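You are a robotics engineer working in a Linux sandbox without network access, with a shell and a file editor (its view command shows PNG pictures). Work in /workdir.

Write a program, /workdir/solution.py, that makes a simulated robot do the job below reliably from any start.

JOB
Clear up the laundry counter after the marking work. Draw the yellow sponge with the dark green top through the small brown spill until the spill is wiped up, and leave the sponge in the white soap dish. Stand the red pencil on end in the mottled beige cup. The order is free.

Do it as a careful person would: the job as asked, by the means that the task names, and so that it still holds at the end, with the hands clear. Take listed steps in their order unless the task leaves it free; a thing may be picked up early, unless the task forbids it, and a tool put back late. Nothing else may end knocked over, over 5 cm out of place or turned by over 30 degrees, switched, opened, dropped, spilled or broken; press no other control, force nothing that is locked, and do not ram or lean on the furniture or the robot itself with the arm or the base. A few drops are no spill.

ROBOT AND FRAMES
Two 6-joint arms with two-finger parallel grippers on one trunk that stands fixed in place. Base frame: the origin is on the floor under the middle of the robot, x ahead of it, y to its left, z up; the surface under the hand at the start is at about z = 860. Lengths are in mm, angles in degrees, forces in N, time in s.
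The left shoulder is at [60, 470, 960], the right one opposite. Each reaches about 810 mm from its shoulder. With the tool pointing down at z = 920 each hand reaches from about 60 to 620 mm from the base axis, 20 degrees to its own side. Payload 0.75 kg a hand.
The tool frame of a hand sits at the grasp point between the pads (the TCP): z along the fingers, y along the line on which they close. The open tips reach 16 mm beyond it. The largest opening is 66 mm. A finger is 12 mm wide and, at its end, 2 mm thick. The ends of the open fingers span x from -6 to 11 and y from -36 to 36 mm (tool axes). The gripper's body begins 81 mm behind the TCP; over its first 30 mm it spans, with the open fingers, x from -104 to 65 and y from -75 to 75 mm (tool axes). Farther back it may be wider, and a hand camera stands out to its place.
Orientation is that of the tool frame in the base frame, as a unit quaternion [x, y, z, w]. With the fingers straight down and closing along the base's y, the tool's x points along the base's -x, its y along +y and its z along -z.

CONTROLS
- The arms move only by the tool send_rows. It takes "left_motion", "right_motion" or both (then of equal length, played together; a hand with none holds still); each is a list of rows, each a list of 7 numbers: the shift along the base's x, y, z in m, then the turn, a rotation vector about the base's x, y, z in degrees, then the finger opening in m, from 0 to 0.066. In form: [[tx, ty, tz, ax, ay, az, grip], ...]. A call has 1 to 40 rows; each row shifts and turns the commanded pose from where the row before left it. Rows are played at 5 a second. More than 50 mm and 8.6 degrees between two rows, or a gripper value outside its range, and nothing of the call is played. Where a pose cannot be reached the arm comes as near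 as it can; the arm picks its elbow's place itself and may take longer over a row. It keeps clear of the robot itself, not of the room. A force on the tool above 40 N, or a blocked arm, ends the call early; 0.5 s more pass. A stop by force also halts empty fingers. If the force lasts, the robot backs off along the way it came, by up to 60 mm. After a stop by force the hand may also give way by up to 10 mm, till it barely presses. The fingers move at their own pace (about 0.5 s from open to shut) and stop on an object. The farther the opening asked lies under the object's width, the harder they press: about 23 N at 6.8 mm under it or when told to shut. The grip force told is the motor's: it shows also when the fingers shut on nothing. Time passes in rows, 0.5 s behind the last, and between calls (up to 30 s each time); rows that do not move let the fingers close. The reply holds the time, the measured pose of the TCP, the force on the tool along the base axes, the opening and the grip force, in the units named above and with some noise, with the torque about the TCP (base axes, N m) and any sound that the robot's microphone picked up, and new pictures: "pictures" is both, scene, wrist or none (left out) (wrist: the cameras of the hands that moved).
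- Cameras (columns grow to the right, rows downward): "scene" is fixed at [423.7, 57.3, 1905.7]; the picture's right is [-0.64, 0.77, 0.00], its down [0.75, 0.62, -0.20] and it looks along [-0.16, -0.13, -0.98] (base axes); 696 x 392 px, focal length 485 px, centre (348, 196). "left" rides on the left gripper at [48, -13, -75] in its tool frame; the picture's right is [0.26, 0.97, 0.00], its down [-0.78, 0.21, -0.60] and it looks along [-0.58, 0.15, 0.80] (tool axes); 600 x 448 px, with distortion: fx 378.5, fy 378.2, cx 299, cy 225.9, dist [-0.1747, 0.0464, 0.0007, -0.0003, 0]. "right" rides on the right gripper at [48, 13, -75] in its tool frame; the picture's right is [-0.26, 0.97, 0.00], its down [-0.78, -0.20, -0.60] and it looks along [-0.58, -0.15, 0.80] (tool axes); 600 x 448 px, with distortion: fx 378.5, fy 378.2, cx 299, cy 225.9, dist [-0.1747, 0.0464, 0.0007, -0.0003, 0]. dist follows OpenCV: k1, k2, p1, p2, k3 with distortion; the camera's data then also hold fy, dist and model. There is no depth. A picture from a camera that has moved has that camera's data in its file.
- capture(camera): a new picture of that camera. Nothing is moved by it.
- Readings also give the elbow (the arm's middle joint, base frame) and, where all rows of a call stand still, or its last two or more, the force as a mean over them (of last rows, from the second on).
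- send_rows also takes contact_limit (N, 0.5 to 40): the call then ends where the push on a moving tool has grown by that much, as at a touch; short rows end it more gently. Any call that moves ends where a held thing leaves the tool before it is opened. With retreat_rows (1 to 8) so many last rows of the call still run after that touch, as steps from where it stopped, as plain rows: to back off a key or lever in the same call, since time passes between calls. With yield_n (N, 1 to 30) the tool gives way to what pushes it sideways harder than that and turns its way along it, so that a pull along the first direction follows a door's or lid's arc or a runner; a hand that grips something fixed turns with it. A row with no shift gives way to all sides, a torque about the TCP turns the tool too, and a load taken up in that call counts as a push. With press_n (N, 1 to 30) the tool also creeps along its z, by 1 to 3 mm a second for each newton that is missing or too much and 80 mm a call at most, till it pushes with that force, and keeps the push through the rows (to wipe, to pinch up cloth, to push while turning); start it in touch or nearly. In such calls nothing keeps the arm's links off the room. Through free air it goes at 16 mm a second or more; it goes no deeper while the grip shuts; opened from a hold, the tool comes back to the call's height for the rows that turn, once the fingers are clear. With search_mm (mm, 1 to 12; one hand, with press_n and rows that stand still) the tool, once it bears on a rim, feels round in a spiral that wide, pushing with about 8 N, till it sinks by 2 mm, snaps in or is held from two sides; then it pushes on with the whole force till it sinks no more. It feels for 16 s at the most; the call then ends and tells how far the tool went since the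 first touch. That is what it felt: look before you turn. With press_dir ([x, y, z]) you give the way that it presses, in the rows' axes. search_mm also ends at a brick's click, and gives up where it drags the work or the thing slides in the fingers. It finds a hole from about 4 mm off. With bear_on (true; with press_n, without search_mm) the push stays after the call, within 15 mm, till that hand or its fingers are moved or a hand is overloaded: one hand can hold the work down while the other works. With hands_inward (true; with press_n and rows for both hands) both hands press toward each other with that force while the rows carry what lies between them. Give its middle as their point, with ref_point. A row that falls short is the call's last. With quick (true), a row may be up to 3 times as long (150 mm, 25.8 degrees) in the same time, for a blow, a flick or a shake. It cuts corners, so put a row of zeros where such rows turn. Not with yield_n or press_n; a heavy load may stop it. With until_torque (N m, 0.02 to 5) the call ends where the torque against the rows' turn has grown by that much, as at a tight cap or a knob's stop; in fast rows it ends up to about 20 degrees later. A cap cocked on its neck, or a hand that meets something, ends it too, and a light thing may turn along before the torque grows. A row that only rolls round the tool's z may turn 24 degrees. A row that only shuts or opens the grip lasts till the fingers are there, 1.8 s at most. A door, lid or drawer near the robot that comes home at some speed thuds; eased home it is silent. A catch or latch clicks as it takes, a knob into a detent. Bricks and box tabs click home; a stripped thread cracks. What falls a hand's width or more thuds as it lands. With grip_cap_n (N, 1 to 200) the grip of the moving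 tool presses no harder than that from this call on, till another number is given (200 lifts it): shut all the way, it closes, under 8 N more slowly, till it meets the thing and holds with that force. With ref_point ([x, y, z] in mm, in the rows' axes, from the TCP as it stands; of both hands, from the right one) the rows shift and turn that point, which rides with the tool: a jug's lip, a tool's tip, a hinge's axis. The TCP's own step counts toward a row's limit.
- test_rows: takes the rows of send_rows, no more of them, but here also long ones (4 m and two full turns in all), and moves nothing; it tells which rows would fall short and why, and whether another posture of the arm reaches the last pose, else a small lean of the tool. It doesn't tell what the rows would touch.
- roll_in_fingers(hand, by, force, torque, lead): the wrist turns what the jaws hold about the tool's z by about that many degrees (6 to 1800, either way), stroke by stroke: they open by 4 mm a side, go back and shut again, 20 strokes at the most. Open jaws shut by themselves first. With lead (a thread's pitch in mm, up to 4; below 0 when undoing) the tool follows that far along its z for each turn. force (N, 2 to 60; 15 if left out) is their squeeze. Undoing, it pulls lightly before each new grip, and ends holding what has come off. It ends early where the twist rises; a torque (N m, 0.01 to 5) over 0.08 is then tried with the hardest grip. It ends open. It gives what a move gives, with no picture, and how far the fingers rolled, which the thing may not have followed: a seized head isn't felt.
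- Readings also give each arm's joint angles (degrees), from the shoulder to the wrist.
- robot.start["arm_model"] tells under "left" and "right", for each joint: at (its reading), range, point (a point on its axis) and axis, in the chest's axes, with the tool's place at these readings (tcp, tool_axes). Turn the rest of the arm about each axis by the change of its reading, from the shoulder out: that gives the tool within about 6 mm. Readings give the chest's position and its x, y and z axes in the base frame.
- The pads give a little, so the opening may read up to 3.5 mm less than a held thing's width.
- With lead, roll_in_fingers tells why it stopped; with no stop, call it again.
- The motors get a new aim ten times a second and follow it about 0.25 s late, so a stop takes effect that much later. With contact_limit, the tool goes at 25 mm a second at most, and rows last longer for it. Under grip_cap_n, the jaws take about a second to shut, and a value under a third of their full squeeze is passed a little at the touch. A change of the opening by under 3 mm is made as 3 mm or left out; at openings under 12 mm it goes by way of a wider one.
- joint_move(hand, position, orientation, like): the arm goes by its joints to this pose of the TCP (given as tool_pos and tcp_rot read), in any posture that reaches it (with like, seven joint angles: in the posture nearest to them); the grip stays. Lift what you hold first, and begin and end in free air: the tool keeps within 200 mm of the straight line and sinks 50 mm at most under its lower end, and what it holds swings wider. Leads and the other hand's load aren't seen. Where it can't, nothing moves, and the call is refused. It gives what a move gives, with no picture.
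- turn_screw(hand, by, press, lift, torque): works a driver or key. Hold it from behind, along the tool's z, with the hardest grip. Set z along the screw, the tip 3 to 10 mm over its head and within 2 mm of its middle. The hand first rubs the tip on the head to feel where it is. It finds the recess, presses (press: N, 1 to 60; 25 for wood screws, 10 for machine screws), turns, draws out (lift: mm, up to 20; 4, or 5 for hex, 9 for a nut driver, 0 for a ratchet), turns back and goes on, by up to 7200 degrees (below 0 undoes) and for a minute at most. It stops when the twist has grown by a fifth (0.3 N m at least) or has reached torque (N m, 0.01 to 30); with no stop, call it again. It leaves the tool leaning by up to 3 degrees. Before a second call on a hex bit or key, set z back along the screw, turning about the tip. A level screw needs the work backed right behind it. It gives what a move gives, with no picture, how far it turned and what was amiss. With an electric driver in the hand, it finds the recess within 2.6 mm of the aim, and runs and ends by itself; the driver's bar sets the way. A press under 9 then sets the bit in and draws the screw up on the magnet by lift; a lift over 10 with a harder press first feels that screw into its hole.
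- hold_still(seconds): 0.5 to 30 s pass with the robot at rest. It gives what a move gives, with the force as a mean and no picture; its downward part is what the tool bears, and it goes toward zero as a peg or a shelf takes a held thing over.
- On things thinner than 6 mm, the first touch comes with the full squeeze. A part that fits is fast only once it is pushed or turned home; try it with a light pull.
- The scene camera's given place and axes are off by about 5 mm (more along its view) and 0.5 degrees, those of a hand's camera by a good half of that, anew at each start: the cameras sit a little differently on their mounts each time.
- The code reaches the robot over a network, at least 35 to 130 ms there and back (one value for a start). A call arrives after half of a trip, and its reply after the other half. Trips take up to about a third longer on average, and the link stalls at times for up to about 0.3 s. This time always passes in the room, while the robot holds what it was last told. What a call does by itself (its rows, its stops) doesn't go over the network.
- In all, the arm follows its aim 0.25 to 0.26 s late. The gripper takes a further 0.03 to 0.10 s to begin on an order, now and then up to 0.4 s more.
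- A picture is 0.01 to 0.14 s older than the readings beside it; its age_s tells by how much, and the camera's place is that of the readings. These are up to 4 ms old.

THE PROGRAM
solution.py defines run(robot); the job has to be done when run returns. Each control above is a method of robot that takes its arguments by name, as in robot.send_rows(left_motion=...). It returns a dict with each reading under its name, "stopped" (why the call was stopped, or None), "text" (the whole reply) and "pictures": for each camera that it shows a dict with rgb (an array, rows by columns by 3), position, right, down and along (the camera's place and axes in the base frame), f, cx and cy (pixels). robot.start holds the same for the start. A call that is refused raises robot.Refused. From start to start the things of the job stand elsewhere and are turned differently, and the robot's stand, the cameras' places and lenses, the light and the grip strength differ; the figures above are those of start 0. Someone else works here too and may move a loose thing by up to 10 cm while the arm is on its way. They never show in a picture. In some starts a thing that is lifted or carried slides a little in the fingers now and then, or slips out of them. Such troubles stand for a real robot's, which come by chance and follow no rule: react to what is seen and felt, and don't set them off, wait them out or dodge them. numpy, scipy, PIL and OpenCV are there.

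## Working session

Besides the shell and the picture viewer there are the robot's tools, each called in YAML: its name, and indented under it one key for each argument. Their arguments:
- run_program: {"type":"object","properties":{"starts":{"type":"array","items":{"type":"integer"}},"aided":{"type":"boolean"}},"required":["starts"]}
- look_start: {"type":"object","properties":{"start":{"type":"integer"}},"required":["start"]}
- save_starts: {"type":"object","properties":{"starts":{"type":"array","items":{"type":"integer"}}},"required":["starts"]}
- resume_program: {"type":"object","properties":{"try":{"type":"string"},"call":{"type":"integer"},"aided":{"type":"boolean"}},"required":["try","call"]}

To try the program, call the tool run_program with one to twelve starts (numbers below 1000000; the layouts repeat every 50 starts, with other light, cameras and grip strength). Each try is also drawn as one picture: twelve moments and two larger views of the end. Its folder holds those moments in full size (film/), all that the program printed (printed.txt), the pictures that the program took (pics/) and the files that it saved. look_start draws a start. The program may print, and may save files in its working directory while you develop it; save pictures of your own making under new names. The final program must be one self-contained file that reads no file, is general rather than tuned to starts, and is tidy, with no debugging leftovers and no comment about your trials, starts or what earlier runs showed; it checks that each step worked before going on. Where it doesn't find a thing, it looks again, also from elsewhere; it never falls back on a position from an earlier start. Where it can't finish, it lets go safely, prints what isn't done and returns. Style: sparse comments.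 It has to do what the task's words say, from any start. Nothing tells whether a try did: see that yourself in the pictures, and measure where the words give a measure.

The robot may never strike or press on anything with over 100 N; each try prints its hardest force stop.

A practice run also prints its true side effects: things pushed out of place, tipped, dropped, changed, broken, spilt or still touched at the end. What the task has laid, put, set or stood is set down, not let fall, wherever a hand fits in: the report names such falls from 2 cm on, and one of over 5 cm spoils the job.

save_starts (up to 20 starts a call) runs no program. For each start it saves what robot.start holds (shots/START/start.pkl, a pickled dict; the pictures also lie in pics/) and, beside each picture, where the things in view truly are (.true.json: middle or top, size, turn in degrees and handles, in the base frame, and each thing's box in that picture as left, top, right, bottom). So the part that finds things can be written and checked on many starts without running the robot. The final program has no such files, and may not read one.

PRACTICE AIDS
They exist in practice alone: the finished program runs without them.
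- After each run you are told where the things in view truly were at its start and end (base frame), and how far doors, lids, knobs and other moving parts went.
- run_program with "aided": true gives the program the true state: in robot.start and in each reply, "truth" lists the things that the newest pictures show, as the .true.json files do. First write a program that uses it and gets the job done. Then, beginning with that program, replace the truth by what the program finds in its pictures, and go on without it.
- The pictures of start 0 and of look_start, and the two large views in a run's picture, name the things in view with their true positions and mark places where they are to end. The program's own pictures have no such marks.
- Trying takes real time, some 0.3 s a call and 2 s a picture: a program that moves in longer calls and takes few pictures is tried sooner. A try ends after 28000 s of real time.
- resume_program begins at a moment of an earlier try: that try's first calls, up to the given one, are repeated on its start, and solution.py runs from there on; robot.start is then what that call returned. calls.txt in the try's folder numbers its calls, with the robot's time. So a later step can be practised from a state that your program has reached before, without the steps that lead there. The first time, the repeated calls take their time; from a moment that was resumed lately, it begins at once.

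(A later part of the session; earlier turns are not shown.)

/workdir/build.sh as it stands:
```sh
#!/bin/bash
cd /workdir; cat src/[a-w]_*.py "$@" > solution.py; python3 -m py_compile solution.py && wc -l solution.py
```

```bash
cd /workdir && cat src/f_counter.py src/h_pencil.py src/w_run.py
```

```text
FINDERS = {"sponge": find_sponge, "dish": find_dish, "pencil": find_pencil, "cup": find_cup}
SOLIDS = {"sponge": (SPONGE, SPONGE_TOP), "dish": (DISH, DISH_TOP), "cup": ((CUP_RADIUS,) * 3, CUP_TOP),
          "pencil": ((PENCIL_HALF, PENCIL_RADIUS, 0.0), TABLE + 2 * PENCIL_RADIUS)}
CLUTTER_TOP = TABLE + 130
LOOKOUTS = [(-10, 340, 4), (-10, 200, 4), (-10, 50, 4), (90, 30, 12), (90, 160, 12), (90, 290, 12),
            (190, 290, 16), (190, 170, 16), (170, 60, 18)]  # beyond the counter's edge, to the side, and pitch


def distance_from(mask):
    """Signed distance in mm."""
    if not mask.any():
        return np.full(mask.shape, 999.0)
    return CELL * (ndimage.distance_transform_edt(~mask) - ndimage.distance_transform_edt(mask))


class Counter:
    """What lies where, and how the hands get about between it."""

    def __init__(self, robot):
        self.robot, readings = robot, dict(robot.start)
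        self.left, self.right = (Hand(robot, side, readings) for side in ("left", "right"))
        self.cast = View(robot.start["pictures"]["scene"]).colour_cast()
        self.things, self.origins, self.view, self.spill = {}, {}, None, None
        self.glimpsed = np.zeros((3, *GRID.shape[:2]), bool)  # the ground as the hands saw it
        self.clutter = self.walls = self.covered = distance_from(self.glimpsed[0])
        self.front = CORNER[0]

    @property
    def area(self):
        return region() & (GRID[..., 0] > self.front - 4)

    def home(self, hand):
        """Out of the scene camera's way; over the counter with a load."""
        x, z = (self.front + 110, 1030) if hand.load else (hand.shoulder[0] + 170, 1130)
        return np.array([x, hand.shoulder[1], z]), attitude(0)

    def get_ready(self):
        glimpses = []
        for hand in (self.left, self.right):
            views, (pos, rot) = [hand.look()], self.home(hand)
            for stop in ((hand.pos + pos) / 2 + [40, 0, 0], pos):
                hand.go(stop, rot)
                views.append(hand.look())
            hand.calibrate(views)
            glimpses += views
        self.survey()
        self.origins = {name: copy.copy(thing) for name, thing in self.things.items() if thing}
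        self.glimpsed = np.any([self.ground(view, 25) for view in glimpses], 0)

    def picture(self):
        view = View(self.robot.capture(camera="scene")["pictures"]["scene"], self.cast)
        self.left.hide(view)
        self.right.hide(view)
        return view

    def survey(self):
        """Note the things of the job and all else that stands on the counter."""
        for hand in (self.right, self.left):
            if np.linalg.norm(hand.pos - self.home(hand)[0]) > 20:
                self.park(hand)
        self.view = self.picture()
        self.things = {name: finder(self.view, self.area) for name, finder in FINDERS.items()}
        if not self.left.load and not self.right.load:
            self.map_clutter(self.view)

    def ground(self, view, margin):
        """Maps of what a view shows, where that is neither wood nor the job's things, and where it is not flat either."""
        tone = view.tone
        wood, seen = from_above(view, wooden(tone), TABLE)
        flat = np.maximum(brown(tone), ramp(tone[..., 0], -0.2, -0.4) * ramp(tone[..., 1], -0.1, 0.1))
        other = seen - wood
        for name, thing in self.things.items():
            if thing:
                shape, top = SOLIDS[name]
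                for z in (TABLE, top):
                    spots = view.pos[:2] + (GRID - view.pos[:2]) * (view.pos[2] - z) / (view.pos[2] - TABLE)
                    other[box_distance(thing.local(spots), shape) < margin] = 0
        return np.array([seen, other, other - from_above(view, flat, TABLE)[0]]) > 0.5

    def map_clutter(self, view):
        """At the back, what is unseen or runs off the map counts as a wall; all other things as lower."""
        maps = self.ground(view, 8)
        seen, covered, raised = np.where(maps[0], maps, self.glimpsed)
        self.front = GRID[np.argmax((maps[0] & ~covered)[:, np.abs(GRID[0, :, 1]) < 330].mean(1) > 0.55), 0, 0]
        raised = ndimage.binary_opening(raised & (GRID[..., 0] > self.front + 20), iterations=6)
        back = GRID[..., 0] > self.front + 250
        unseen = ndimage.binary_opening(~seen, iterations=6) & back
        walls = ndimage.binary_propagation(unseen | raised & back & (np.abs(GRID[..., 1]) > 470),
                                           mask=(unseen | raised) & back)
        self.covered = distance_from(ndimage.binary_opening(covered | ~seen, iterations=3))
        self.clutter, self.walls = distance_from(raised), distance_from(walls)

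    def search(self, finder):
        """Look once more from above, and then along the counter with the free hands."""
        found = finder(self.picture(), self.area)
        for hand in (self.right, self.left):
            if found is None and not hand.load:
                for ahead, aside, pitch in LOOKOUTS:
                    pos = np.array([self.front + ahead, np.copysign(aside, hand.shoulder[1]), 1060])
                    self.travel(hand, *hand.above(pos, attitude(0, pitch), 0))
                    found = finder(hand.look(), self.area)
                    if found is not None:
                        break
                self.park(hand)
        return found

    def find(self, name):
        self.things[name] = self.things[name] or self.search(FINDERS[name])
        if not self.things[name]:
            raise Trouble(f"the {name} is nowhere to be seen")
        return self.things[name]

    def shift_all(self, shift):
        """Take up the scene camera's error, which is much the same all over the counter."""
        if np.linalg.norm(shift) < 25:
            for thing in filter(None, self.things.values()):
                thing.xy = thing.xy + shift

    def gap(self, points, skip=()):
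        """The least distance of points from the things on the counter."""
        cells = cells_of(points)
        gaps = [self.walls[cells], np.maximum(self.clutter[cells], points[:, 2] - CLUTTER_TOP)]
        for name, thing in self.things.items():
            if thing and name not in skip:
                shape, top = SOLIDS[name]
                gaps.append(np.maximum(box_distance(thing.local(points), shape), points[:, 2] - top))
        return float(np.min(gaps))

    def travel(self, hand, pos, rot, skip=()):
        """Take a hand to a pose by the lowest way that is clear."""
        def room(pose):
            points = hull(*pose, hand.grip, hand.load)
            return min(self.gap(points, skip), points[:, 2].min() - TABLE)

        goal = hand.posture(pos, rot)
        if goal is None:
            raise Trouble("a place is out of reach")
        enough, ways = min(25, room((hand.pos, hand.rot)) - 3, room((pos, rot)) - 3), []
        for rise in (0, 30, 60, 100, 150):
            z = min(hand.pos[2], pos[2]) + rise
            stops = [hand.lean_to_reach(at(p, z), r, at(p, z)) for p, r in ((hand.pos, hand.rot), (pos, rot)) if p[2] < z]
            way = hand.sweep([hand.posture(*stop[1]) for stop in stops if stop] + [goal])
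            ways.append((min(map(room, way)), way))
            if ways[-1][0] >= enough:
                break
        if hand.play(max(ways, key=first)[1]):
            raise Trouble("the arm was stopped on its way")

    def park(self, hand):
        hand.grip = hand.grip if hand.load else OPEN
        self.travel(hand, *self.home(hand))

    def withdraw(self, hand):
        """Take an empty hand up from whatever it is near."""
        if hand.pos[2] < CUP_TOP + 50:
            hand.go(*hand.above(hand.pos, hand.rot, 45), step=10)
        hand.set_grip(OPEN)

    def vantage(self, hand, points, pos, rot, margin):
        """Look from the nearest place behind or above a pose from which the hand's camera shows all points."""
        yaw, best = yaw_pitch(rot)[0], (np.inf, None)
        for rise in (0, 25, 50, 90):
            for back in range(5, 260, 15):
                found = hand.lean_to_reach(pos + rise * UP - back * toward(yaw), rot, points.mean(0))
                if found and hand.sees(points, *found[1], margin):
                    gap = min(self.gap(hull(*found[1], OPEN)), found[1][0][2] - pos[2] + 25)
                    cost = np.hypot(rise, back) + 3 * found[0] + 6 * max(0, 25 - gap)
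                    best = min(best, (cost, found[1]), key=first)
                    break
        if best[1] is None:
            raise Trouble("there is no place to look from")
        self.travel(hand, *best[1])
        return hand.look()

    def poke(self, hand, spot, way, distance, yaw):
        """Push with the nearly shut fingertips against the sponge's side at spot, with a heading near yaw."""
        opening, best, skip = 14.0, (np.inf, None), ("sponge", "dish")
        for swing in range(-90, 91, 30):
            for pitch in (30, 10):
                rot = attitude(yaw + swing, pitch)
                found = hand.lean_to_reach(spot + distance * way - TIP * rot[:, 2], rot, spot + distance * way, 32)
                if found:
                    rot = found[1][1]
                    points = fingers(opening) @ rot.T
                    points = points[points[:, 2] < points[:, 2].min() + 26]
                    tips = points[:8]
                    flare = (points @ way).max() - (tips @ way).max()
                    lead = tips.mean(0) + way * ((points @ way).max() - tips.mean(0) @ way)
                    pos = spot - at(lead, tips[:, 2].min())
                    gap = min(self.gap(hull(pos + k * way, rot, opening), skip) for k in (-8, distance))
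                    cost = 2 * flare + np.ptp(tips[:, 2]) + 0.2 * found[0] + 2 * max(0, 15 - gap) + 0.06 * abs(swing)
                    best = min(best, (cost, (pos, rot)), key=first)
        if best[1] is None:
            raise Trouble("a place is out of reach")
        pos, rot = best[1]
        hand.grip = opening
        self.travel(hand, *hand.above(pos - 10 * way, rot, 35))
        hand.settle(*hand.above(pos - 10 * way, rot, 0), tolerance=2.5, tries=3)
        hand.go(*hand.above(pos + distance * way, rot, 0), step=4)
        hand.play(hand.line([hand.above(pos - 6 * way, rot, rise) for rise in (3, 40)], 12))
        hand.set_grip(OPEN)


PINCH, GRIP_AT = 30.0, 40.0  # the opening round the pencil, and how far from its middle it is held
HANG = PENCIL_HALF + GRIP_AT
HOVER, BOTTOM = 32.0, CUP_FLOOR + 2 - CUP_TOP  # heights of its lower end over the cup's rim
PAD = np.array([3.0, 0.0, TIP - PENCIL_RADIUS])


class Standing:
    """The left hand takes the pencil near one end and swings it upright; the right one watches it go in."""
    task = "standing the pencil in the cup"

    def __init__(self, counter):
        self.counter, self.hand, self.watcher = counter, counter.left, counter.right
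        self.held = self.taken_from = None
        self.stood = False

    def grasp_cost(self, pos, rot):
        """A fingertip that goes down beyond the counter's edge would catch on it."""
        hand, (yaw, pitch) = self.hand, yaw_pitch(rot)
        gap = self.counter.gap(hull(pos, rot, PINCH), ("pencil",))
        tips = pos + fingers(PINCH) @ rot.T
        beyond = self.counter.front + 14 - tips[tips[:, 2] < TABLE + 2, 0].min()
        return (2 * max(0, 20 - gap) + 2 * max(0, beyond) + 60 * abs(rot[2, 1]) + 0.3 * abs(pitch + 5)
                + 0.04 * abs(wrap(yaw - hand.outward(pos))) + 0.04 * abs(wrap(yaw - yaw_pitch(hand.rot)[0])))

    def grasp(self, pencil):
        """The best pose with the fingertips on the counter and the pencil's long end under the camera."""
        hand, options = self.hand, []
        for yaw in (pencil.yaw, pencil.yaw + 180):
            spot = at(pencil.xy, TABLE + PENCIL_RADIUS) + GRIP_AT * toward(yaw)
            for pitch in (0, -15):
                for roll in (0, 12, -12):
                    rot = turn(roll * toward(yaw)) @ attitude(yaw, pitch)
                    found = hand.lean_to_reach(spot + 10 * UP - rot @ PAD, rot, spot, 32)
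                    if found:
                        rot = found[1][1]
                        pos = spot - rot @ PAD
                        pos[2] += TABLE - (pos + fingers(2 * PENCIL_RADIUS) @ rot.T)[:, 2].min()
                        options.append((self.grasp_cost(pos, rot), (pos, rot)))
        if not options:
            raise Trouble("the pencil is out of reach")
        return min(options, key=first)[1]

    def sight(self):
        hand, guess = self.hand, self.counter.find("pencil")
        pos, rot = self.grasp(guess)
        points = outline_of(guess, (PENCIL_HALF, 15.0, 0.0), (TABLE,))
        view = self.counter.vantage(hand, points, at(guess.xy, TABLE + 110), attitude(yaw_pitch(rot)[0], 0), 30)
        pencil = find_pencil(view, region(guess.xy, 60))
        if not pencil:
            raise Trouble("the pencil is not where it was")
        self.counter.shift_all(pencil.xy - guess.xy)
        self.counter.things["pencil"] = pencil
        pos, rot = self.grasp(pencil)
        self.counter.travel(hand, *hand.above(pos, rot, 38), ("pencil",))
        pencil = fit_pencil(hand.look(), pencil, yaw_pitch(rot)[0])
        if not pencil:
            raise Trouble("the pencil is not where it was")
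        self.counter.things["pencil"] = pencil
        return pencil

    def take(self):
        hand = self.hand
        self.taken_from = self.grasp(self.sight())
        hand.grip = PINCH
        hand.touch_down(*self.taken_from)
        hand.set_grip(0, 3)
        if not (hand.holds and 6 < hand.width < 12):
            raise Trouble("the fingers missed the pencil")
        self.hold(-toward(yaw_pitch(hand.rot)[0]))
        self.counter.things["pencil"] = None
        hand.go(*hand.above(hand.pos, hand.rot, 25), step=10)

    def hold(self, way):
        """Note the way in which the long end points from the fingers."""
        self.held = way @ self.hand.rot
        self.hand.load = [PAD + np.linspace(HANG - 2 * PENCIL_HALF, HANG, 14)[:, None] * self.held]

    def let_go(self):
        self.held, self.hand.load = None, []
        self.hand.set_grip(PINCH, 4)

    def put_back(self):
        hand, (pos, rot) = self.hand, self.taken_from
        way = rot @ self.held
        rot = turn(np.degrees(np.arcsin(-way[2])) * toward(heading(way) - 90)) @ rot
        self.counter.travel(hand, *hand.above(pos, rot, 30))
        hand.go(pos - 3 * UP, rot, step=6)
        self.let_go()

    def upright(self, rim, yaw, slant, heights):
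        """Poses with the pencil's end at heights over the rim, on a slanting line through the middle of the cup."""
        rot = attitude(yaw, 90 - slant - np.degrees(np.arctan2(self.held[2], self.held[0])))
        way = rot @ self.held
        return [(rim - 40 * UP + way * ((z + 40) / way[2] - HANG) - rot @ PAD, rot) for z in heights]

    def approach(self, rim):
        """The heading and slant with which the pencil goes into the cup."""
        hand, options = self.hand, []
        for swing, slant in itertools.product(range(-80, 81, 10), (0, 6, 12, 18)):
            yaw = hand.outward(rim) + swing
            poses = self.upright(rim, yaw, slant, (HOVER + 15, 0, BOTTOM))
            postures = [hand.posture(*pose) for pose in poses]
            if min(map(hand.kin.margin, postures)) > 8 and all(hand.reaches(*pose) for pose in poses):
                points = hull(*poses[-1], PINCH)
                gap = min(self.counter.gap(points, ("cup",)), points[:, 2].min() - TABLE)
                bend, twist = min(joints[4] for joints in postures), max(abs(joints[3]) for joints in postures)
                cost = (0.5 * slant + max(0, yaw_pitch(poses[0][1])[1] - 86) + 2 * max(0, 35 - gap) + max(0, 35 - bend)
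                        + 0.1 * (abs(swing) + twist) + 0.3 * max(0, 90 - wrap(self.watcher.outward(rim) - yaw)))
                options.append((cost, yaw, slant))
        if not options:
            raise Trouble("the cup is out of reach")
        return min(options)[1:]

    def posts(self, cup):
        """Two poses from which the watching hand sees the cup and the pencil over it."""
        watcher, busy = self.watcher, hull(self.hand.pos, self.hand.rot, PINCH)
        busy, aim, options = np.vstack([busy, busy - 100 * UP]), at(cup.xy, CUP_TOP + 25), []
        for swing in range(-40, 41, 10):
            yaw = watcher.outward(cup.xy) + swing
            for distance, pitch in itertools.product(range(300, 560, 20), (22, 30, 38)):
                rot = attitude(yaw, pitch)
                pos = aim - distance * rot @ watcher.eye_rot[:, 2] - rot @ watcher.eye_pos
                if watcher.reaches(pos, rot):
                    points = hull(pos, rot, OPEN)
                    apart = np.linalg.norm(points[::3, None] - busy[::3], axis=2).min()
                    if apart > 70 and self.counter.gap(points) > 30:
                        hidden = max(0, 65 - abs(wrap(yaw - yaw_pitch(self.hand.rot)[0])))
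                        options.append((distance + 2 * pitch + 10 * hidden + 0.3 * abs(swing), swing, (pos, rot)))
                        break
        pairs = [(a[0] + b[0], [a[2], b[2]]) for a in options for b in options if b[1] - a[1] >= 30]
        if not pairs:
            raise Trouble("there is no place to look from")
        return min(pairs, key=first)[1]

    def watch(self, post):
        """The watching hand's view from a post, and the cup in it."""
        self.counter.travel(self.watcher, *post)
        view, guess = self.watcher.look(), self.counter.things["cup"]
        cup = fit_cup(view, guess)
        if not cup or np.linalg.norm(cup.xy - guess.xy) > 45:
            raise Trouble("the cup is not where it was")
        return view, cup

    def line_up(self):
        """Bring the pencil over the cup; the way in, and the cup as the watching hand sees it."""
        hand, counter, cup = self.hand, self.counter, self.counter.find("cup")
        rim = at(cup.xy, CUP_TOP)
        yaw, slant = self.approach(rim)
        counter.travel(hand, *self.upright(rim, yaw, slant, [HOVER])[0])
        posts = self.posts(cup)
        for _ in range(4):
            sights = [self.watch(post) for post in posts]
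            seen = hanging_pencil([seen_from(view, cup.centre, cup.rot) for view, cup in sights])
            if not hand.holds:
                raise Trouble("the pencil left the fingers")
            if seen:
                end, way = seen
                self.hold(way)
                rim = hand.pos + hand.rot @ PAD + HANG * way - end
                over, *way_in = self.upright(rim, yaw, slant, (HOVER, 12, BOTTOM))
                near = np.linalg.norm((over[0] - hand.pos)[:2]) < 24 and np.linalg.norm(turn_of(over[1] @ hand.rot.T)) < 9
                hand.play(hand.line([(hand.pos + max(0, 15 - end[2]) * UP, hand.rot), over], 12))
                if near:
                    return way_in, sights[-1][1]
        raise Trouble("the pencil could not be lined up with the cup")

    def run(self):
        hand = self.hand
        if not hand.load:
            self.take()
        (mouth, bottom), cup = self.line_up()
        hand.settle(*mouth, tolerance=2.5, tries=3)
        if hand.go(*bottom, step=7) or not pencil_in_cup(self.watcher.look(), cup):
            hand.go(*hand.above(*mouth, 25), step=12)
            raise Trouble("the pencil did not go into the cup")
        hand.settle(*bottom, tolerance=2.5, tries=2)
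        self.let_go()
        hand.go(*hand.above(hand.pos - 55 * toward(yaw_pitch(hand.rot)[0]), hand.rot, 25), step=10)
        self.stood = pencil_in_cup(self.watcher.look(), cup)

    def done(self):
        pencil, cup = self.counter.things["pencil"], self.counter.find("cup")
        lying = pencil and pencil.score > 0.7 and (not self.taken_from or np.linalg.norm(pencil.xy - cup.xy) > 80)
        if self.hand.load or lying:
            self.stood = False
        elif not self.stood:
            self.stood = pencil_in_cup(*self.watch(self.posts(cup)[1]))
            self.counter.park(self.watcher)
        return self.stood

    def recover(self):
        if not (self.hand.load and self.hand.holds):
            self.let_go()
            self.counter.withdraw(self.hand)

    def give_up(self):
        if self.hand.load and self.hand.holds:
            self.put_back()
        self.recover()


def attempt(step, *arguments):
    """The step's result, or None where it ran into trouble."""
    try:
        return step(*arguments) or False
    except Trouble as trouble:
        print(f"Trouble: {trouble}.")


def see_to(chore, tries=6):
    """Work at a chore till a fresh look at the counter shows it done; else put down what is held."""
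    for left in range(tries, -1, -1):
        done = None if attempt(chore.counter.survey) is None else attempt(chore.done)
        if done:
            return True
        if left and done is not None and attempt(chore.run) is None:
            attempt(chore.recover)
    attempt(chore.give_up)
    attempt(chore.counter.survey)
    return False


def run(robot):
    counter = Counter(robot)
    attempt(counter.get_ready)
    sponge = Sponge(counter)
    stowing = Stowing(sponge)
    done = {chore.task: see_to(chore) for chore in (Wiping(sponge), stowing, Standing(counter))}
    done[stowing.task] = done[stowing.task] and see_to(stowing)
    for task in done:
        print(f"{'Done' if done[task] else 'Not done'}: {task}.")
```

```bash
cd /workdir && cat src/g_sponge.py
```

```text
DISH_FLOOR, DISH_INSIDE = TABLE + 4, np.array([51.0, 36.0])
SPONGE_HEIGHT = SPONGE_TOP - TABLE
SPONGE_BODY = block((-48, 48), (-33, 33), (-SPONGE_HEIGHT, 0))
SPONGE_CORNERS = np.array([[48.0, 33, 0], [-48, 33, 0], [-48, -33, 0], [48, -33, 0]])
PUSH, DRAG = 12.0, 3.0  # how far the first finger pushes the sponge aside, and how far that draws it back
FIRM, LIGHT = (16.0, 44.0), (13.0, 52.0)  # how far the fingertips go under the sponge's top, and their opening
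DRAW, SWIVEL = 32.0, 14.0  # how far the dish may be slid and turned
PITCHES = (48, 40, 32, 24)


def grip_on(pitch, depth):
    """The middle of the sponge's top and its axes, in the tool's frame."""
    rot = attitude(0, pitch)
    return FINGERTIP + rot.T @ [0, 0, depth], rot.T


def turned_from(usual, yaw):
    """What it costs to turn the hand from a heading at which it has looked: its errors turn with it."""
    return 0.0 if usual is None else 0.2 * abs(wrap(yaw - usual))


def pitch_costs(depth, plan, usual=30, weight=0.1):
    return {pitch: min(plan(grip_on(pitch, depth))[0], 300) + weight * abs(pitch - usual) for pitch in PITCHES}


class Sponge:
    """Takes, carries and sets down the sponge with the right hand."""

    def __init__(self, counter):
        self.counter, self.hand = counter, counter.right
        self.held = self.gripped = self.taken_from = self.level = None

    def accept(self, name, seen):
        """Note a thing as the hand has seen it, and with it the hand's own level."""
        top = SOLIDS[name][1]
        if not seen or abs(seen.centre[2] - top) > 28 or np.linalg.norm(seen.tilt) > 24:
            raise Trouble(f"the {name} is not where it was")
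        self.counter.things[name] = self.hand.adopt(seen, top)
        return self.counter.things[name]

    def glance(self, name, yaw):
        (shape, top), thing = SOLIDS[name], self.counter.find(name)
        points = outline_of(thing, shape, (top, top - 12))
        view = self.counter.vantage(self.hand, points, at(thing.xy, TABLE + 115), attitude(yaw, 12), 50)
        return self.accept(name, (fit_sponge if name == "sponge" else fit_dish)(view, thing))

    def sight(self, name, pose, rise):
        """Look from afar, then from just over the pose in which the hand will work, for its errors change with it.

        Returns the thing, and the first sight of it with the hand's pose and level."""
        hand, close = self.hand, close_sponge if name == "sponge" else close_dish
        yaw = yaw_pitch(pose(self.counter.find(name), None)[1])[0]
        thing = self.glance(name, yaw)
        overview = thing, (hand.pos, hand.rot), (hand.tilt, hand.lift)
        for _ in range(4):
            expected = at(thing.xy, SOLIDS[name][1])
            self.counter.travel(hand, *self.post(*hand.above(*pose(thing, yaw), rise)))
            seen = close(hand.look(), expected, turn([0, 0, thing.yaw]))
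            thing = self.accept(name, seen)
            if np.linalg.norm(thing.xy - overview[0].xy) > 25:
                break
            if np.linalg.norm(seen.centre - expected) < 8 and np.linalg.norm(seen.tilt) < 5:
                return thing, overview
        raise Trouble(f"the {name} is not where it was")

    def post(self, pos, rot):
        """A hand that points far forward steps back to see what lies under its fingers."""
        yaw, pitch = yaw_pitch(rot)
        for back in np.arange(2 * (pitch - 40), 0, -8):
            pose = pos - back * toward(yaw), rot
            if self.hand.reaches(*pose) and self.counter.gap(hull(*pose, OPEN), ("sponge", "dish")) > 15:
                return pose
        return pos, rot

    def entry(self, sponge, yaw, pitch, side, depth):
        """The fingers open no wider than the sponge: one goes down first and pushes it, then the other follows."""
        stages = [(9, -14, 18), (9, 9, 18), (4, 9, 18), (0, 9, 18), (-4, 9, 18)]
        stages += [(-4 - (PUSH - 4) * k, 9 + 3 * k, 18 * (1 - k)) for k in np.linspace(0, 1, 9)[1:]]
        stages += [(-PUSH, deeper, 0) for deeper in np.arange(depth, 12, -4)[::-1]]
        poses = []
        for out, deep, roll in stages:
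            rot = turn(-side * roll * toward(yaw)) @ attitude(yaw, pitch)
            place = at(sponge.xy, SPONGE_TOP - deep) + side * (OPEN / 2 + out) * toward(yaw + 90)
            poses.append((place - rot @ (FINGERTIP + [0, side * OPEN / 2, 0]), rot))
        return poses

    def entry_cost(self, sponge, poses):
        poses = [poses[k] for k in (0, 1, 4, -1)]
        bend = min(self.hand.bend(*pose, extra=18) for pose in poses)
        if bend <= LEAST_BEND:
            return np.inf
        pos, rot = poses[-1]
        yaw, pushed = yaw_pitch(rot)[0], pos + rot @ FINGERTIP
        body = at(pushed, SPONGE_TOP) + SPONGE_BODY @ turn([0, 0, yaw]).T
        gap = min(self.counter.gap(np.vstack([hull(*pose, OPEN), body]), ("sponge",)) for pose in poses)
        stretch = max(self.hand.stretch(*pose) for pose in poses)
        return (2 * max(0, 20 - gap) + 0.5 * max(0, self.counter.front + 50 - pushed[0]) + 2 * max(0, stretch - 565)
                + max(0, 28 - bend) + 0.1 * abs(wrap(yaw - self.hand.outward(sponge.xy))))

    def best_entry(self, sponge, depth, costs, usual=None):
        options = [(costs[pitch] + turned_from(usual, yaw), self.entry(sponge, yaw, pitch, side, depth))
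                   for pitch in PITCHES for yaw in (sponge.yaw, sponge.yaw + 180) for side in (1, -1)]
        cost, poses = min(((cost + self.entry_cost(sponge, poses), poses) for cost, poses in options), key=first)
        if not np.isfinite(cost):
            raise Trouble("the sponge is out of reach")
        return poses

    def take(self, depth, squeeze, costs, level=None):
        """Pick the sponge up; costs tells for each pitch of the fingers how badly it suits the work to come."""
        hand = self.hand
        if self.held:
            raise Trouble("the sponge is still in the hand")
        sponge = self.sight("sponge", lambda guess, yaw: self.best_entry(guess, depth, costs, yaw)[-1], depth + 22)[0]
        poses = self.best_entry(sponge, depth, costs, yaw_pitch(hand.rot)[0])
        self.counter.travel(hand, *poses[0], ("sponge",))
        hand.settle(*poses[0], tolerance=2)
        hand.go(*poses[1], step=10)
        hand.settle(*poses[1], tolerance=2)
        hand.play(poses[2:])
        hand.settle(*poses[-1], tries=2)
        hand.set_grip(squeeze, 3)
        top, (yaw, pitch) = at(poses[-1][0] + poses[-1][1] @ FINGERTIP, SPONGE_TOP), yaw_pitch(hand.rot)
        self.gripped = (top - DRAG * toward(yaw) - hand.pos) @ hand.rot * [1, 0, 1], attitude(0, pitch).T
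        self.hold(*self.gripped)
        self.taken_from, self.level = Thing(top, yaw), level or (hand.tilt, hand.lift)
        self.counter.things["sponge"] = None
        hand.go(*hand.above(hand.pos, hand.rot, 28))
        self.measure()
        return sponge

    def hold(self, centre, rot):
        self.held = centre, rot
        self.hand.load = [centre + SPONGE_BODY @ rot.T]

    def measure(self):
        """Check that the sponge is still held, and note how it sits."""
        hand, view = self.hand, self.look()
        seen = fit_held(view, *self.placed(self.gripped))
        if seen:
            self.hold((seen.centre - hand.pos) @ hand.rot, hand.rot.T @ seen.rot)

    def look(self):
        view = self.hand.look()
        if not self.hand.holds:
            raise Trouble("the sponge left the fingers")
        return view

    def placed(self, held):
        return self.hand.pos + self.hand.rot @ held[0], self.hand.rot @ held[1]

    def sole_at(self, held, xy, z, yaw, most):
        """The lean, and the pose that puts the held sponge's lowest edge at height z; or None."""
        rot = turn([0, 0, yaw]) @ held[1].T
        found = self.hand.lean_to_reach(at(xy, z + SPONGE_HEIGHT) - rot @ held[0], rot, at(xy, z), most)
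        if not found:
            return None
        lean, (pos, rot) = found
        lowest = (pos + (held[0] + SPONGE_BODY @ held[1].T) @ rot.T)[:, 2].min()
        pos = pos + (z - lowest) * UP
        return (lean, (pos, rot)) if (pos + BODY @ rot.T)[:, 2].min() > TABLE + 12 else None

    def let_go(self):
        """Open and rise; the sponge fills the whole opening, so see that it stays behind."""
        hand, held, (centre, spin) = self.hand, self.held, self.placed(self.held)
        pos, rot = hand.pos, hand.rot
        self.held, hand.load = None, []
        hand.set_grip(OPEN, 3)
        for deeper in (0, 3, 0):
            hand.play(hand.line([hand.above(pos, rot, rise) for rise in (20, 48)], 5))
            if stays_behind(hand.look(), centre, spin):
                self.counter.things["sponge"] = Thing(centre, heading(spin[:, 0]))
                return
            hand.go(pos - deeper * UP, rot, step=8)
        hand.set_grip(LIGHT[1], 3)
        self.hold(*held)
        raise Trouble("the sponge clings to the fingers")

    def resting_pose(self):
        """The pose for setting the sponge on bare wood within easy reach, near where it lay."""
        counter, hand, place, spots, options = self.counter, self.hand, self.taken_from, [], []
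        for shift in itertools.product(range(-140, 141, 20), repeat=2):
            for yaw in (place.yaw, hand.outward(place.xy + shift)):
                spot = Thing(place.xy + shift, yaw)
                points = outline_of(spot, SPONGE, [TABLE])
                gap = min(counter.gap(points), counter.covered[cells_of(points)].min())
                if counter.spill is not None:
                    gap = min(gap, box_distance(spot.local(counter.spill), SPONGE).min())
                spots.append((0.1 * np.hypot(*shift) + 0.04 * abs(wrap(yaw - place.yaw)) + max(0, 25 - gap), spot))
        for cost, spot in sorted(spots, key=first)[:40]:
            found = self.sole_at(self.held, spot.xy, TABLE, spot.yaw, 12)
            if found:
                lean, pose = found
                gap = counter.gap(hull(*pose, OPEN))
                options.append((cost + 2 * lean + 2 * max(0, 20 - gap) + 0.3 * max(0, hand.stretch(*pose) - 530), pose))
        if not options:
            raise Trouble("the sponge cannot be set down")
        return min(options, key=first)[1]

    def put_back(self):
        hand = self.hand
        hand.tilt, hand.lift = self.level
        pose = self.resting_pose()
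        self.counter.travel(hand, *hand.above(*pose, 28))
        hand.go(*pose, step=8)
        hand.settle(*pose, tolerance=2.5, tries=2)
        self.let_go()

    def recover(self):
        if self.held and self.hand.holds:
            self.put_back()
        else:
            self.held, self.hand.load = None, []
            self.hand.set_grip(OPEN)
            self.counter.withdraw(self.hand)


class SpongeChore:
    def __init__(self, sponge):
        self.sponge, self.counter, self.hand = sponge, sponge.counter, sponge.hand

    def recover(self):
        self.sponge.recover()

    give_up = recover


class Wiping(SpongeChore):
    task = "wiping up the spill"
    press, wet = 11.0, None

    def done(self):
        counter = self.counter
        if counter.spill is not None:
            self.wet = residue(counter.view, counter.spill)
            return not len(self.wet)
        counter.spill = find_spill(counter.view, counter.area)
        if counter.spill is None:
            counter.spill = counter.search(find_spill)
        if counter.spill is None:
            raise Trouble("the spill is nowhere to be seen")
        self.wet = counter.spill
        return False

    def strokes(self, spill, held, aside=0.0):
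        """The cost, and the poses at both ends of a stroke across the spill with the sponge flat on the counter."""
        best, hand = (np.inf, None), self.hand
        body = [held[0] + SPONGE_BODY @ held[1].T]
        for swing in (0, 15, -15, 30, -30, 45, -45):
            yaw = hand.outward(spill.mean(0)) + swing
            local = Thing(spill.mean(0), yaw).local(spill)
            low, high = local.min(0), local.max(0)
            middle = at(spill.mean(0), TABLE) + toward(yaw) * ((low[0] + high[0]) / 2 + aside)
            cost, ends = 0.1 * abs(swing), []
            for side, edge in ((-1, low[1]), (1, high[1])):
                choices = []
                for beyond in (36, 25, 12, 0, -12):
                    found = self.sponge.sole_at(held, middle + toward(yaw + 90) * (edge + side * beyond), TABLE, yaw, 16)
                    if found:
                        gap = self.counter.gap(hull(*found[1], FIRM[1], body), ("sponge",))
                        price = 0.012 * (36 - beyond) ** 2 + 2 * max(0, 14 - gap) + 2 * found[0]
                        choices.append((price + 0.2 * max(0, hand.stretch(*found[1]) - 555), found[1]))
                price, pose = min(choices, key=first, default=(np.inf, None))
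                cost, ends = cost + price, ends + [pose]
            best = min(best, (cost, ends), key=first)
        return best

    def run(self):
        sponge, hand, spill = self.sponge, self.hand, self.wet
        listed = self.counter.find("sponge")
        seen = sponge.take(*FIRM, pitch_costs(FIRM[0], lambda held: self.strokes(spill, held)))
        if np.linalg.norm(seen.xy - listed.xy) < 25:
            spill = spill + seen.xy - listed.xy
        for aside in (-7, 7):
            ends = self.strokes(spill, sponge.held, aside)[1]
            if not ends:
                raise Trouble("the spill is out of reach")
            start, end = ends
            self.counter.travel(hand, *hand.above(*start, 25))
            hand.settle(*hand.above(*start, 10), tolerance=2.5, tries=3)
            low = [(pos - self.press * UP, rot) for pos, rot in (start, end, start)]
            if hand.play(hand.line(low + [hand.above(*start, 28)], 12)):
                hand.go(*hand.above(hand.pos, hand.rot, 30))
                self.press -= 4
            sponge.measure()
        self.press = min(self.press + 2, 15)
        sponge.put_back()


class Stowing(SpongeChore):
    task = "leaving the sponge in the soap dish"
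    seated, draws = False, 0
    dish = level = yaw = None

    def done(self):
        sponge = self.counter.things["sponge"]
        self.seated = self.seated and bool(sponge) and rim_shows(self.counter.view, sponge)
        return self.seated

    def pose(self, dish, held, usual=None):
        """The cost and the pose for setting the held sponge into the dish, with a heading near usual if given."""
        best = (np.inf, None)
        for yaw in (dish.yaw, dish.yaw + 180):
            found = self.sponge.sole_at(held, dish.xy, DISH_FLOOR + 2, yaw, 32)
            if found:
                lean, (pos, rot) = found
                pos = pos - 0.1 * lean * toward(self.hand.outward(dish.xy))
                gap = self.counter.gap(hull(pos, rot, OPEN), ("sponge", "dish"))
                cost = lean + 2 * max(0, 20 - gap) + 0.03 * abs(wrap(yaw - self.hand.outward(dish.xy)))
                best = min(best, (cost + turned_from(usual, yaw), (pos, rot)), key=first)
        return best

    def reachable(self, *arguments):
        pose = self.pose(*arguments)[1]
        if not pose:
            raise Trouble("the dish is out of reach")
        return pose

    def uncover(self):
        """Take the sponge off a dish that it has missed."""
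        things, sponge = self.counter.things, self.sponge
        dish = things["dish"] or self.dish
        if box_distance(dish.local(outline_of(self.counter.find("sponge"), SPONGE, [TABLE])), DISH).min() < -3:
            things["dish"] = dish
            sponge.take(*FIRM, pitch_costs(FIRM[0], lambda held: [0]), self.level)
            sponge.put_back()
            self.counter.survey()

    def too_far(self, dish):
        return not any(self.sponge.sole_at(grip_on(pitch, LIGHT[0]), dish.xy, DISH_FLOOR + 2, dish.yaw + half, 20)
                       for pitch in PITCHES for half in (0, 180))

    def astride(self, dish, pitch):
        """The pose with a fingertip on either side of the wall at the dish's near end."""
        out = self.hand.outward(dish.xy)
        rot = attitude(out + wrap(dish.yaw + 90 - out, 180), pitch)
        wall = at(dish.xy, DISH_FLOOR) - (DISH[0] - 2) * toward(out + wrap(dish.yaw - out, 180))
        return wall - rot @ FINGERTIP, rot

    def draw_near(self):
        """Slide and turn the dish toward the arm, but keep it close to where it first stood."""
        hand, counter, listed = self.hand, self.counter, self.counter.find("dish")
        origin, out = counter.origins.get("dish", listed), hand.outward(listed.xy)
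        away = listed.xy - DRAW * toward(out)[:2] - origin.xy
        goal = Thing(origin.xy + away * DRAW / max(DRAW, np.linalg.norm(away)),
                     origin.yaw - np.clip(wrap(origin.yaw - out, 180), -SWIVEL, SWIVEL))
        pitches = [pitch for pitch in (32, 40, 48, 54) if hand.reaches(*self.astride(listed, pitch))]
        if not pitches or counter.gap(outline_of(goal, DISH, [DISH_TOP]), ("dish", "sponge")) < 0:
            return
        dish = self.sponge.glance("dish", yaw_pitch(self.astride(listed, 0)[1])[0])
        start, end = (self.astride(place, pitches[0]) for place in (dish, Thing(goal.xy + dish.xy - listed.xy, goal.yaw)))
        hand.grip = PINCH
        counter.travel(hand, *hand.above(*start, 35))
        hand.touch_down(*start)
        hand.set_grip(0, 3)
        if 2 < hand.width < 8:
            hand.go(at(end[0], hand.pos[2] - 10), end[1], step=6)
        hand.set_grip(PINCH, 3)
        hand.go(*hand.above(hand.pos, hand.rot, 45), step=10)

    def run(self):
        sponge, hand = self.sponge, self.hand
        if self.dish:
            self.uncover()
        if self.draws < 2 and self.too_far(self.counter.find("dish")):
            self.draws += 1
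            self.draw_near()
            self.counter.survey()
        depth = LIGHT[0]
        costs = pitch_costs(depth, lambda held: self.pose(self.counter.find("dish"), held))
        pitch = yaw_pitch(sponge.best_entry(self.counter.find("sponge"), depth, costs)[-1][1])[1]
        dish, overview = sponge.sight("dish", lambda guess, yaw: self.reachable(guess, grip_on(pitch, depth), yaw), 22)
        self.dish, self.level, self.yaw = dish, (hand.tilt, hand.lift), yaw_pitch(hand.rot)[0]
        sponge.take(*LIGHT, pitch_costs(depth, lambda held: self.pose(dish, held, self.yaw), pitch, 1.5))
        hand.tilt, hand.lift = self.level
        self.counter.travel(hand, *hand.above(*self.reachable(dish, sponge.held, self.yaw), 30))
        sponge.measure()
        self.land(*self.reachable(dish, sponge.held, self.yaw))
        sponge.let_go()
        self.seat(*overview)
        self.seated = True

    def land(self, pos, rot):
        """Lower the sponge; where the rim pushes it up in the fingers, lift it and move away from that side."""
        sponge, hand = self.sponge, self.hand
        for tries in range(5):
            hand.settle(*hand.above(pos, rot, 15), tolerance=1.2)
            free, (centre, spin) = sponge.look(), sponge.placed(sponge.held)
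            hand.go(pos, rot, step=5)
            hand.settle(pos, rot, tries=2)
            rise, side = pushed_up(free, sponge.look(), centre, spin)
            if rise < 3 + tries or not side.any():
                return
            hand.go(*hand.above(pos, rot, 15), step=8)
            pos = pos - at(4 * spin @ side, 0)
        raise Trouble("the sponge does not go into the dish")

    def seat(self, dish, post, level):
        """From where the empty dish was seen, see that the sponge lies flat in it; push it off the rim if not."""
        hand = self.hand
        for tries in range(6):
            hand.tilt, hand.lift = level
            self.counter.travel(hand, *post)
            seen = fit_sponge(hand.look(), dish, SPONGE_TOP + 8, 10.0)
            if not seen or np.linalg.norm(seen.xy - dish.xy) > 40:
                break
            self.counter.things["sponge"] = seen
            tops = seen.centre + SPONGE_CORNERS @ seen.rot.T
            if tops[:, 2].max() < DISH_FLOOR + SPONGE_HEIGHT + 6.5:
                return
            hand.tilt, hand.lift = self.level
            self.nudge(tops - SPONGE_HEIGHT * seen.rot[:, 2] + at(self.dish.xy - dish.xy, 0), 8 + 2 * tries)
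        raise Trouble("the sponge does not lie in the dish")

    def nudge(self, corners, beyond):
        dish, sides = self.dish, []
        for k in range(4):
            out = toward(dish.yaw + 90 * k)
            pair = corners[np.argsort(corners @ out)[2:]]
            over = (pair - at(dish.xy, 0)) @ out - DISH_INSIDE[k % 2]
            sides.append(((pair[:, 2] + 0.6 * np.clip(over, -4, 12)).mean(), k, out, pair, over))
        _, _, out, pair, over = max(sides)
        spot = pair.mean(0) + np.clip((over[0] - over[1]) / 12, -0.3, 0.3) * (pair[0] - pair[1])
        self.counter.poke(self.hand, at(spot, DISH_TOP + 9), -out, max(over.max(), 0) + beyond, self.yaw)
```

```bash
cd /workdir && cat exp/dbg.py exp/full.py exp/inject.py; cat s2.py ev.py m.py k2.py
```

```text
import pickle, traceback
np.set_printoptions(precision=1,suppress=True,linewidth=200)
LOG=[]; OUT=[]
def note(*a): OUT.append(' '.join(map(str,a)))
def keep(tag,v,**extra):
    v.__dict__.update(extra); LOG.append((tag,v))
def truth(rd,name): return [t for t in rd.get('truth',[]) if t['name']==name]
class Spy:
    def __init__(s,r): s.r=r; s.start=r.start; s.Refused=r.Refused; s.calls=[]
    def __getattr__(s,n):
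        f=getattr(s.r,n)
        def g(**k):
            o=f(**k); s.calls.append((n,k,{a:b for a,b in o.items() if a!='pictures'}))
            odd=[(a,o[a]) for a in o if 'reach' in a or 'clear' in a or 'short' in a]
            if odd or o.get('stopped'): (note if 'left the tool' in str(o.get('stopped')) else print)('   !!',len(s.calls),str(odd)[:150],str(o.get('stopped'))[:110])
            return o
        return g
    def save(s):
        pickle.dump(({a:b for a,b in s.start.items() if a!='pictures'},s.calls),open('calls.pkl','wb'))
        pickle.dump([(t,{k:x for k,x in v.__dict__.items() if k!='tone'}) for t,v in LOG],open('log.pkl','wb'))
        open('notes.txt','w').write('\n'.join(OUT)+'\n')
_print=print
def print(*a):
    if not str(a[0]).startswith('Done'): _print(*a)
def caller(): return '/'.join(f.name for f in traceback.extract_stack()[-5:-2])
_look=Hand.look
def _l(self):
    v=_look(self); keep(caller(),v,truth=self.readings.get('truth'),tool=(self.pos,self.rot),eye=(self.eye_pos,self.eye_rot),side=self.side)
    note(len(LOG)-1,'call',len(self.robot.calls),LOG[-1][0],self.side,self.pos,np.round(yaw_pitch(self.rot)),self.width,self.read('gripper_force')); return v
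Hand.look=_l
_picture=Counter.picture
def _p(self):
    v=_picture(self); keep('scene',v); note(len(LOG)-1,'call',len(self.robot.calls),'scene'); return v
Counter.picture=_p
def _wrap(name):
    f=globals()[name]
    def g(*a,**k):
        r=f(*a,**k); a[0].args=(name,)+tuple((x.xy,x.yaw) if isinstance(x,Thing) else x for x in a[1:])
        if (name.startswith('close_') or name=='fit_held') and r: note('    ',name,'shift',(r.centre-a[1])@a[2],turn_of(a[2].T@r.rot),round(r.score,2))
        else: note('    ',name,r and {k:np.round(x,2) for k,x in r.__dict__.items() if k not in('rot','xy' if hasattr(r,'centre') else '')})
        return r
    globals()[name]=g
for _n in [n for n in list(globals()) if n.startswith(('fit_','close_')) and n not in('fit_outline','fit_close')]: _wrap(_n)
_pu=pushed_up
def pushed_up(*a):
    r=_pu(*a); note('     pushed_up',round(r[0],1),r[1])
    if r[0]>=3: print('  * rim',round(r[0],1),r[1][:2])
    return r
_play=Hand.play
def _pl(self,poses,**k):
    C=_C[0] if _C else None
    if C is not None:
        pts=[hull(*p,self.grip,self.load) for p in poses]
        w=min(C.walls[cells_of(p)].min() for p in pts); c=min(np.maximum(C.clutter[cells_of(p)],p[:,2]-CLUTTER_TOP).min() for p in pts)
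        if min(w,c)<8: note('   ROOM',caller(),self.side,'walls %.0f clutter %.0f'%(w,c))
    return _play(self,poses,**k)
Hand.play=_pl
_C=[]
_init=Counter.__init__
def _i(self,r): _init(self,r); _C.append(self)
Counter.__init__=_i


_run=run
def run(robot):
    robot=Spy(robot)
    try: _run(robot)
    finally:
        robot.save(); print('calls',len(robot.calls))
def _trace(cls,name):
    f=getattr(cls,name)
    def g(self,*a,**k):
        note('>>',cls.__name__,name,'call',len(self.counter.robot.calls) if hasattr(self,'counter') else len(self.robot.calls))
        if name in('nudge','search','draw_near','tip_over'): print('  *',name)
        r=f(self,*a,**k)
        if name=='done': note('   done ->',r)
        return r
    setattr(cls,name,g)
for _c,_ns in ((Wiping,'run done'),(Stowing,'run done land seat nudge draw_near uncover'),(Standing,'run done take line_up put_back recover'),(Sponge,'take let_go put_back recover'),(Counter,'search')):
    for _n in _ns.split(): _trace(_c,_n)
_attempt=attempt
def attempt(step,*a):
    def g(*a):
        try: return step(*a)
        except Trouble as t: note('TROUBLE',t); raise
    return _attempt(g,*a)


FAULTS={'Wiping':0.6,'Stowing':0.9,'Standing':0.5}
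_now=[None]
_see=see_to
def see_to(chore,*a):
    _now[0]=type(chore).__name__; return _see(chore,*a)
_play2=Hand.play
def _pl2(self,poses,**k):
    if self.load and _now[0] in FAULTS and 'travel' in caller() and len(poses)>2:
        n=max(1,int(len(poses)*FAULTS.pop(_now[0]))); _play2(self,poses[:n],**k)
        g=self.grip; self.set_grip(OPEN,3); self.set_grip(g,3); print('  * dropped',_now[0],self.pos.round(),self.holds); note('DROP')
        if not self.holds: return 'the held thing left the tool'
        return _play2(self,poses[n:],**k) if poses[n:] else None
    return _play2(self,poses,**k)
Hand.play=_pl2
from lib import *
ims=[];L=[]
for a in sys.argv[1:]:
  for r in sorted(glob.glob(f'runs/{a}*/log.pkl')):
    vs=[]
    for tag,d in pickle.load(open(r,'rb')):
        if tag=='scene':
            v=View.__new__(View); v.__dict__.update(d); v.tone=tones(v.rgb); vs.append(v)
    sp=find_spill(vs[0],region()); c=sp.mean(0)
    uv=vs[0].project(at(c,TABLE)).astype(int)
    for k in (0,1,len(vs)-1):
        v=vs[k]
        im=v.rgb[uv[1]-35:uv[1]+35,uv[0]-35:uv[0]+35,::-1]
        ims.append(cv2.resize(im,None,fx=3,fy=3,interpolation=cv2.INTER_NEAREST)); L.append(f'{r[5:-8]} {k} r{len(residue(v,sp))}')
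montage(ims,'tmp/m.png',9,1,L)
"""summary of runs: troubles, rooms, last lines"""
import sys,glob,re
for r in sorted(glob.glob(f'runs/{sys.argv[1]}*')):
    L=open(r+'/notes.txt').read().split('\n')
    print('==',r)
    for i,l in enumerate(L):
        if 'ROOM' in l or 'TROUBLE' in l or 'None' in l and 'fit_held' not in l or 'nudge' in l: print('  ',i,l[:150])
        if 'seat' in l and 'right' in l: print('  ',i,re.sub(r'np.float64|array','',L[i+1])[:150])
from lib import *
ims=[];L=[]
for a in sys.argv[3:]:
    run,_,sel=a.partition(':'); log=pickle.load(open(sorted(glob.glob(f'runs/{run}*/log.pkl'))[0],'rb'))
    for k in (eval(sel) if sel else range(len(log))):
        tag,d=log[k]; im=d['rgb'][...,::-1].copy()
        for u in d.get('dbg',[]): cv2.circle(im,tuple(np.int32(np.clip(u,-999,2000)*16)),24,(255,0,255),-1,16,4)
        ims.append(im); L.append(f'{run[-7:]} {k} {tag}')
montage(ims,'tmp/m.png',int(sys.argv[1]),float(sys.argv[2]),L)
from lib import *
st,calls=pickle.load(open(f'runs/{sys.argv[1]}/calls.pkl','rb')); side=sys.argv[4] if len(sys.argv)>4 else 'right'
sh=np.array([60,-470 if side=='right' else 470,960])
for i,(n,k,r) in list(enumerate(calls,1))[int(sys.argv[2]):int(sys.argv[3])]:
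    if side+'_tool_pos' not in r: continue
    R=Rotation.from_quat(r[side+'_tcp_rot']).as_matrix(); p=np.array(r[side+'_tool_pos'])
    print(i,len(k.get(side+'_motion',[])),p.round(),'w%.0f'%np.linalg.norm(p-200*R[:,2]-sh),np.array(r[side+'_joint angles'])[[0,1,3,4,5,6]].round(),'tip%.0f'%(p+R@[8,0,16])[2],np.array(r[side+'_ft_force']).round(),(r['stopped'] or '')[8:20])
```

```bash
cd /workdir && ./build.sh exp/dbg.py exp/full.py
```

```text
1938 solution.py
```

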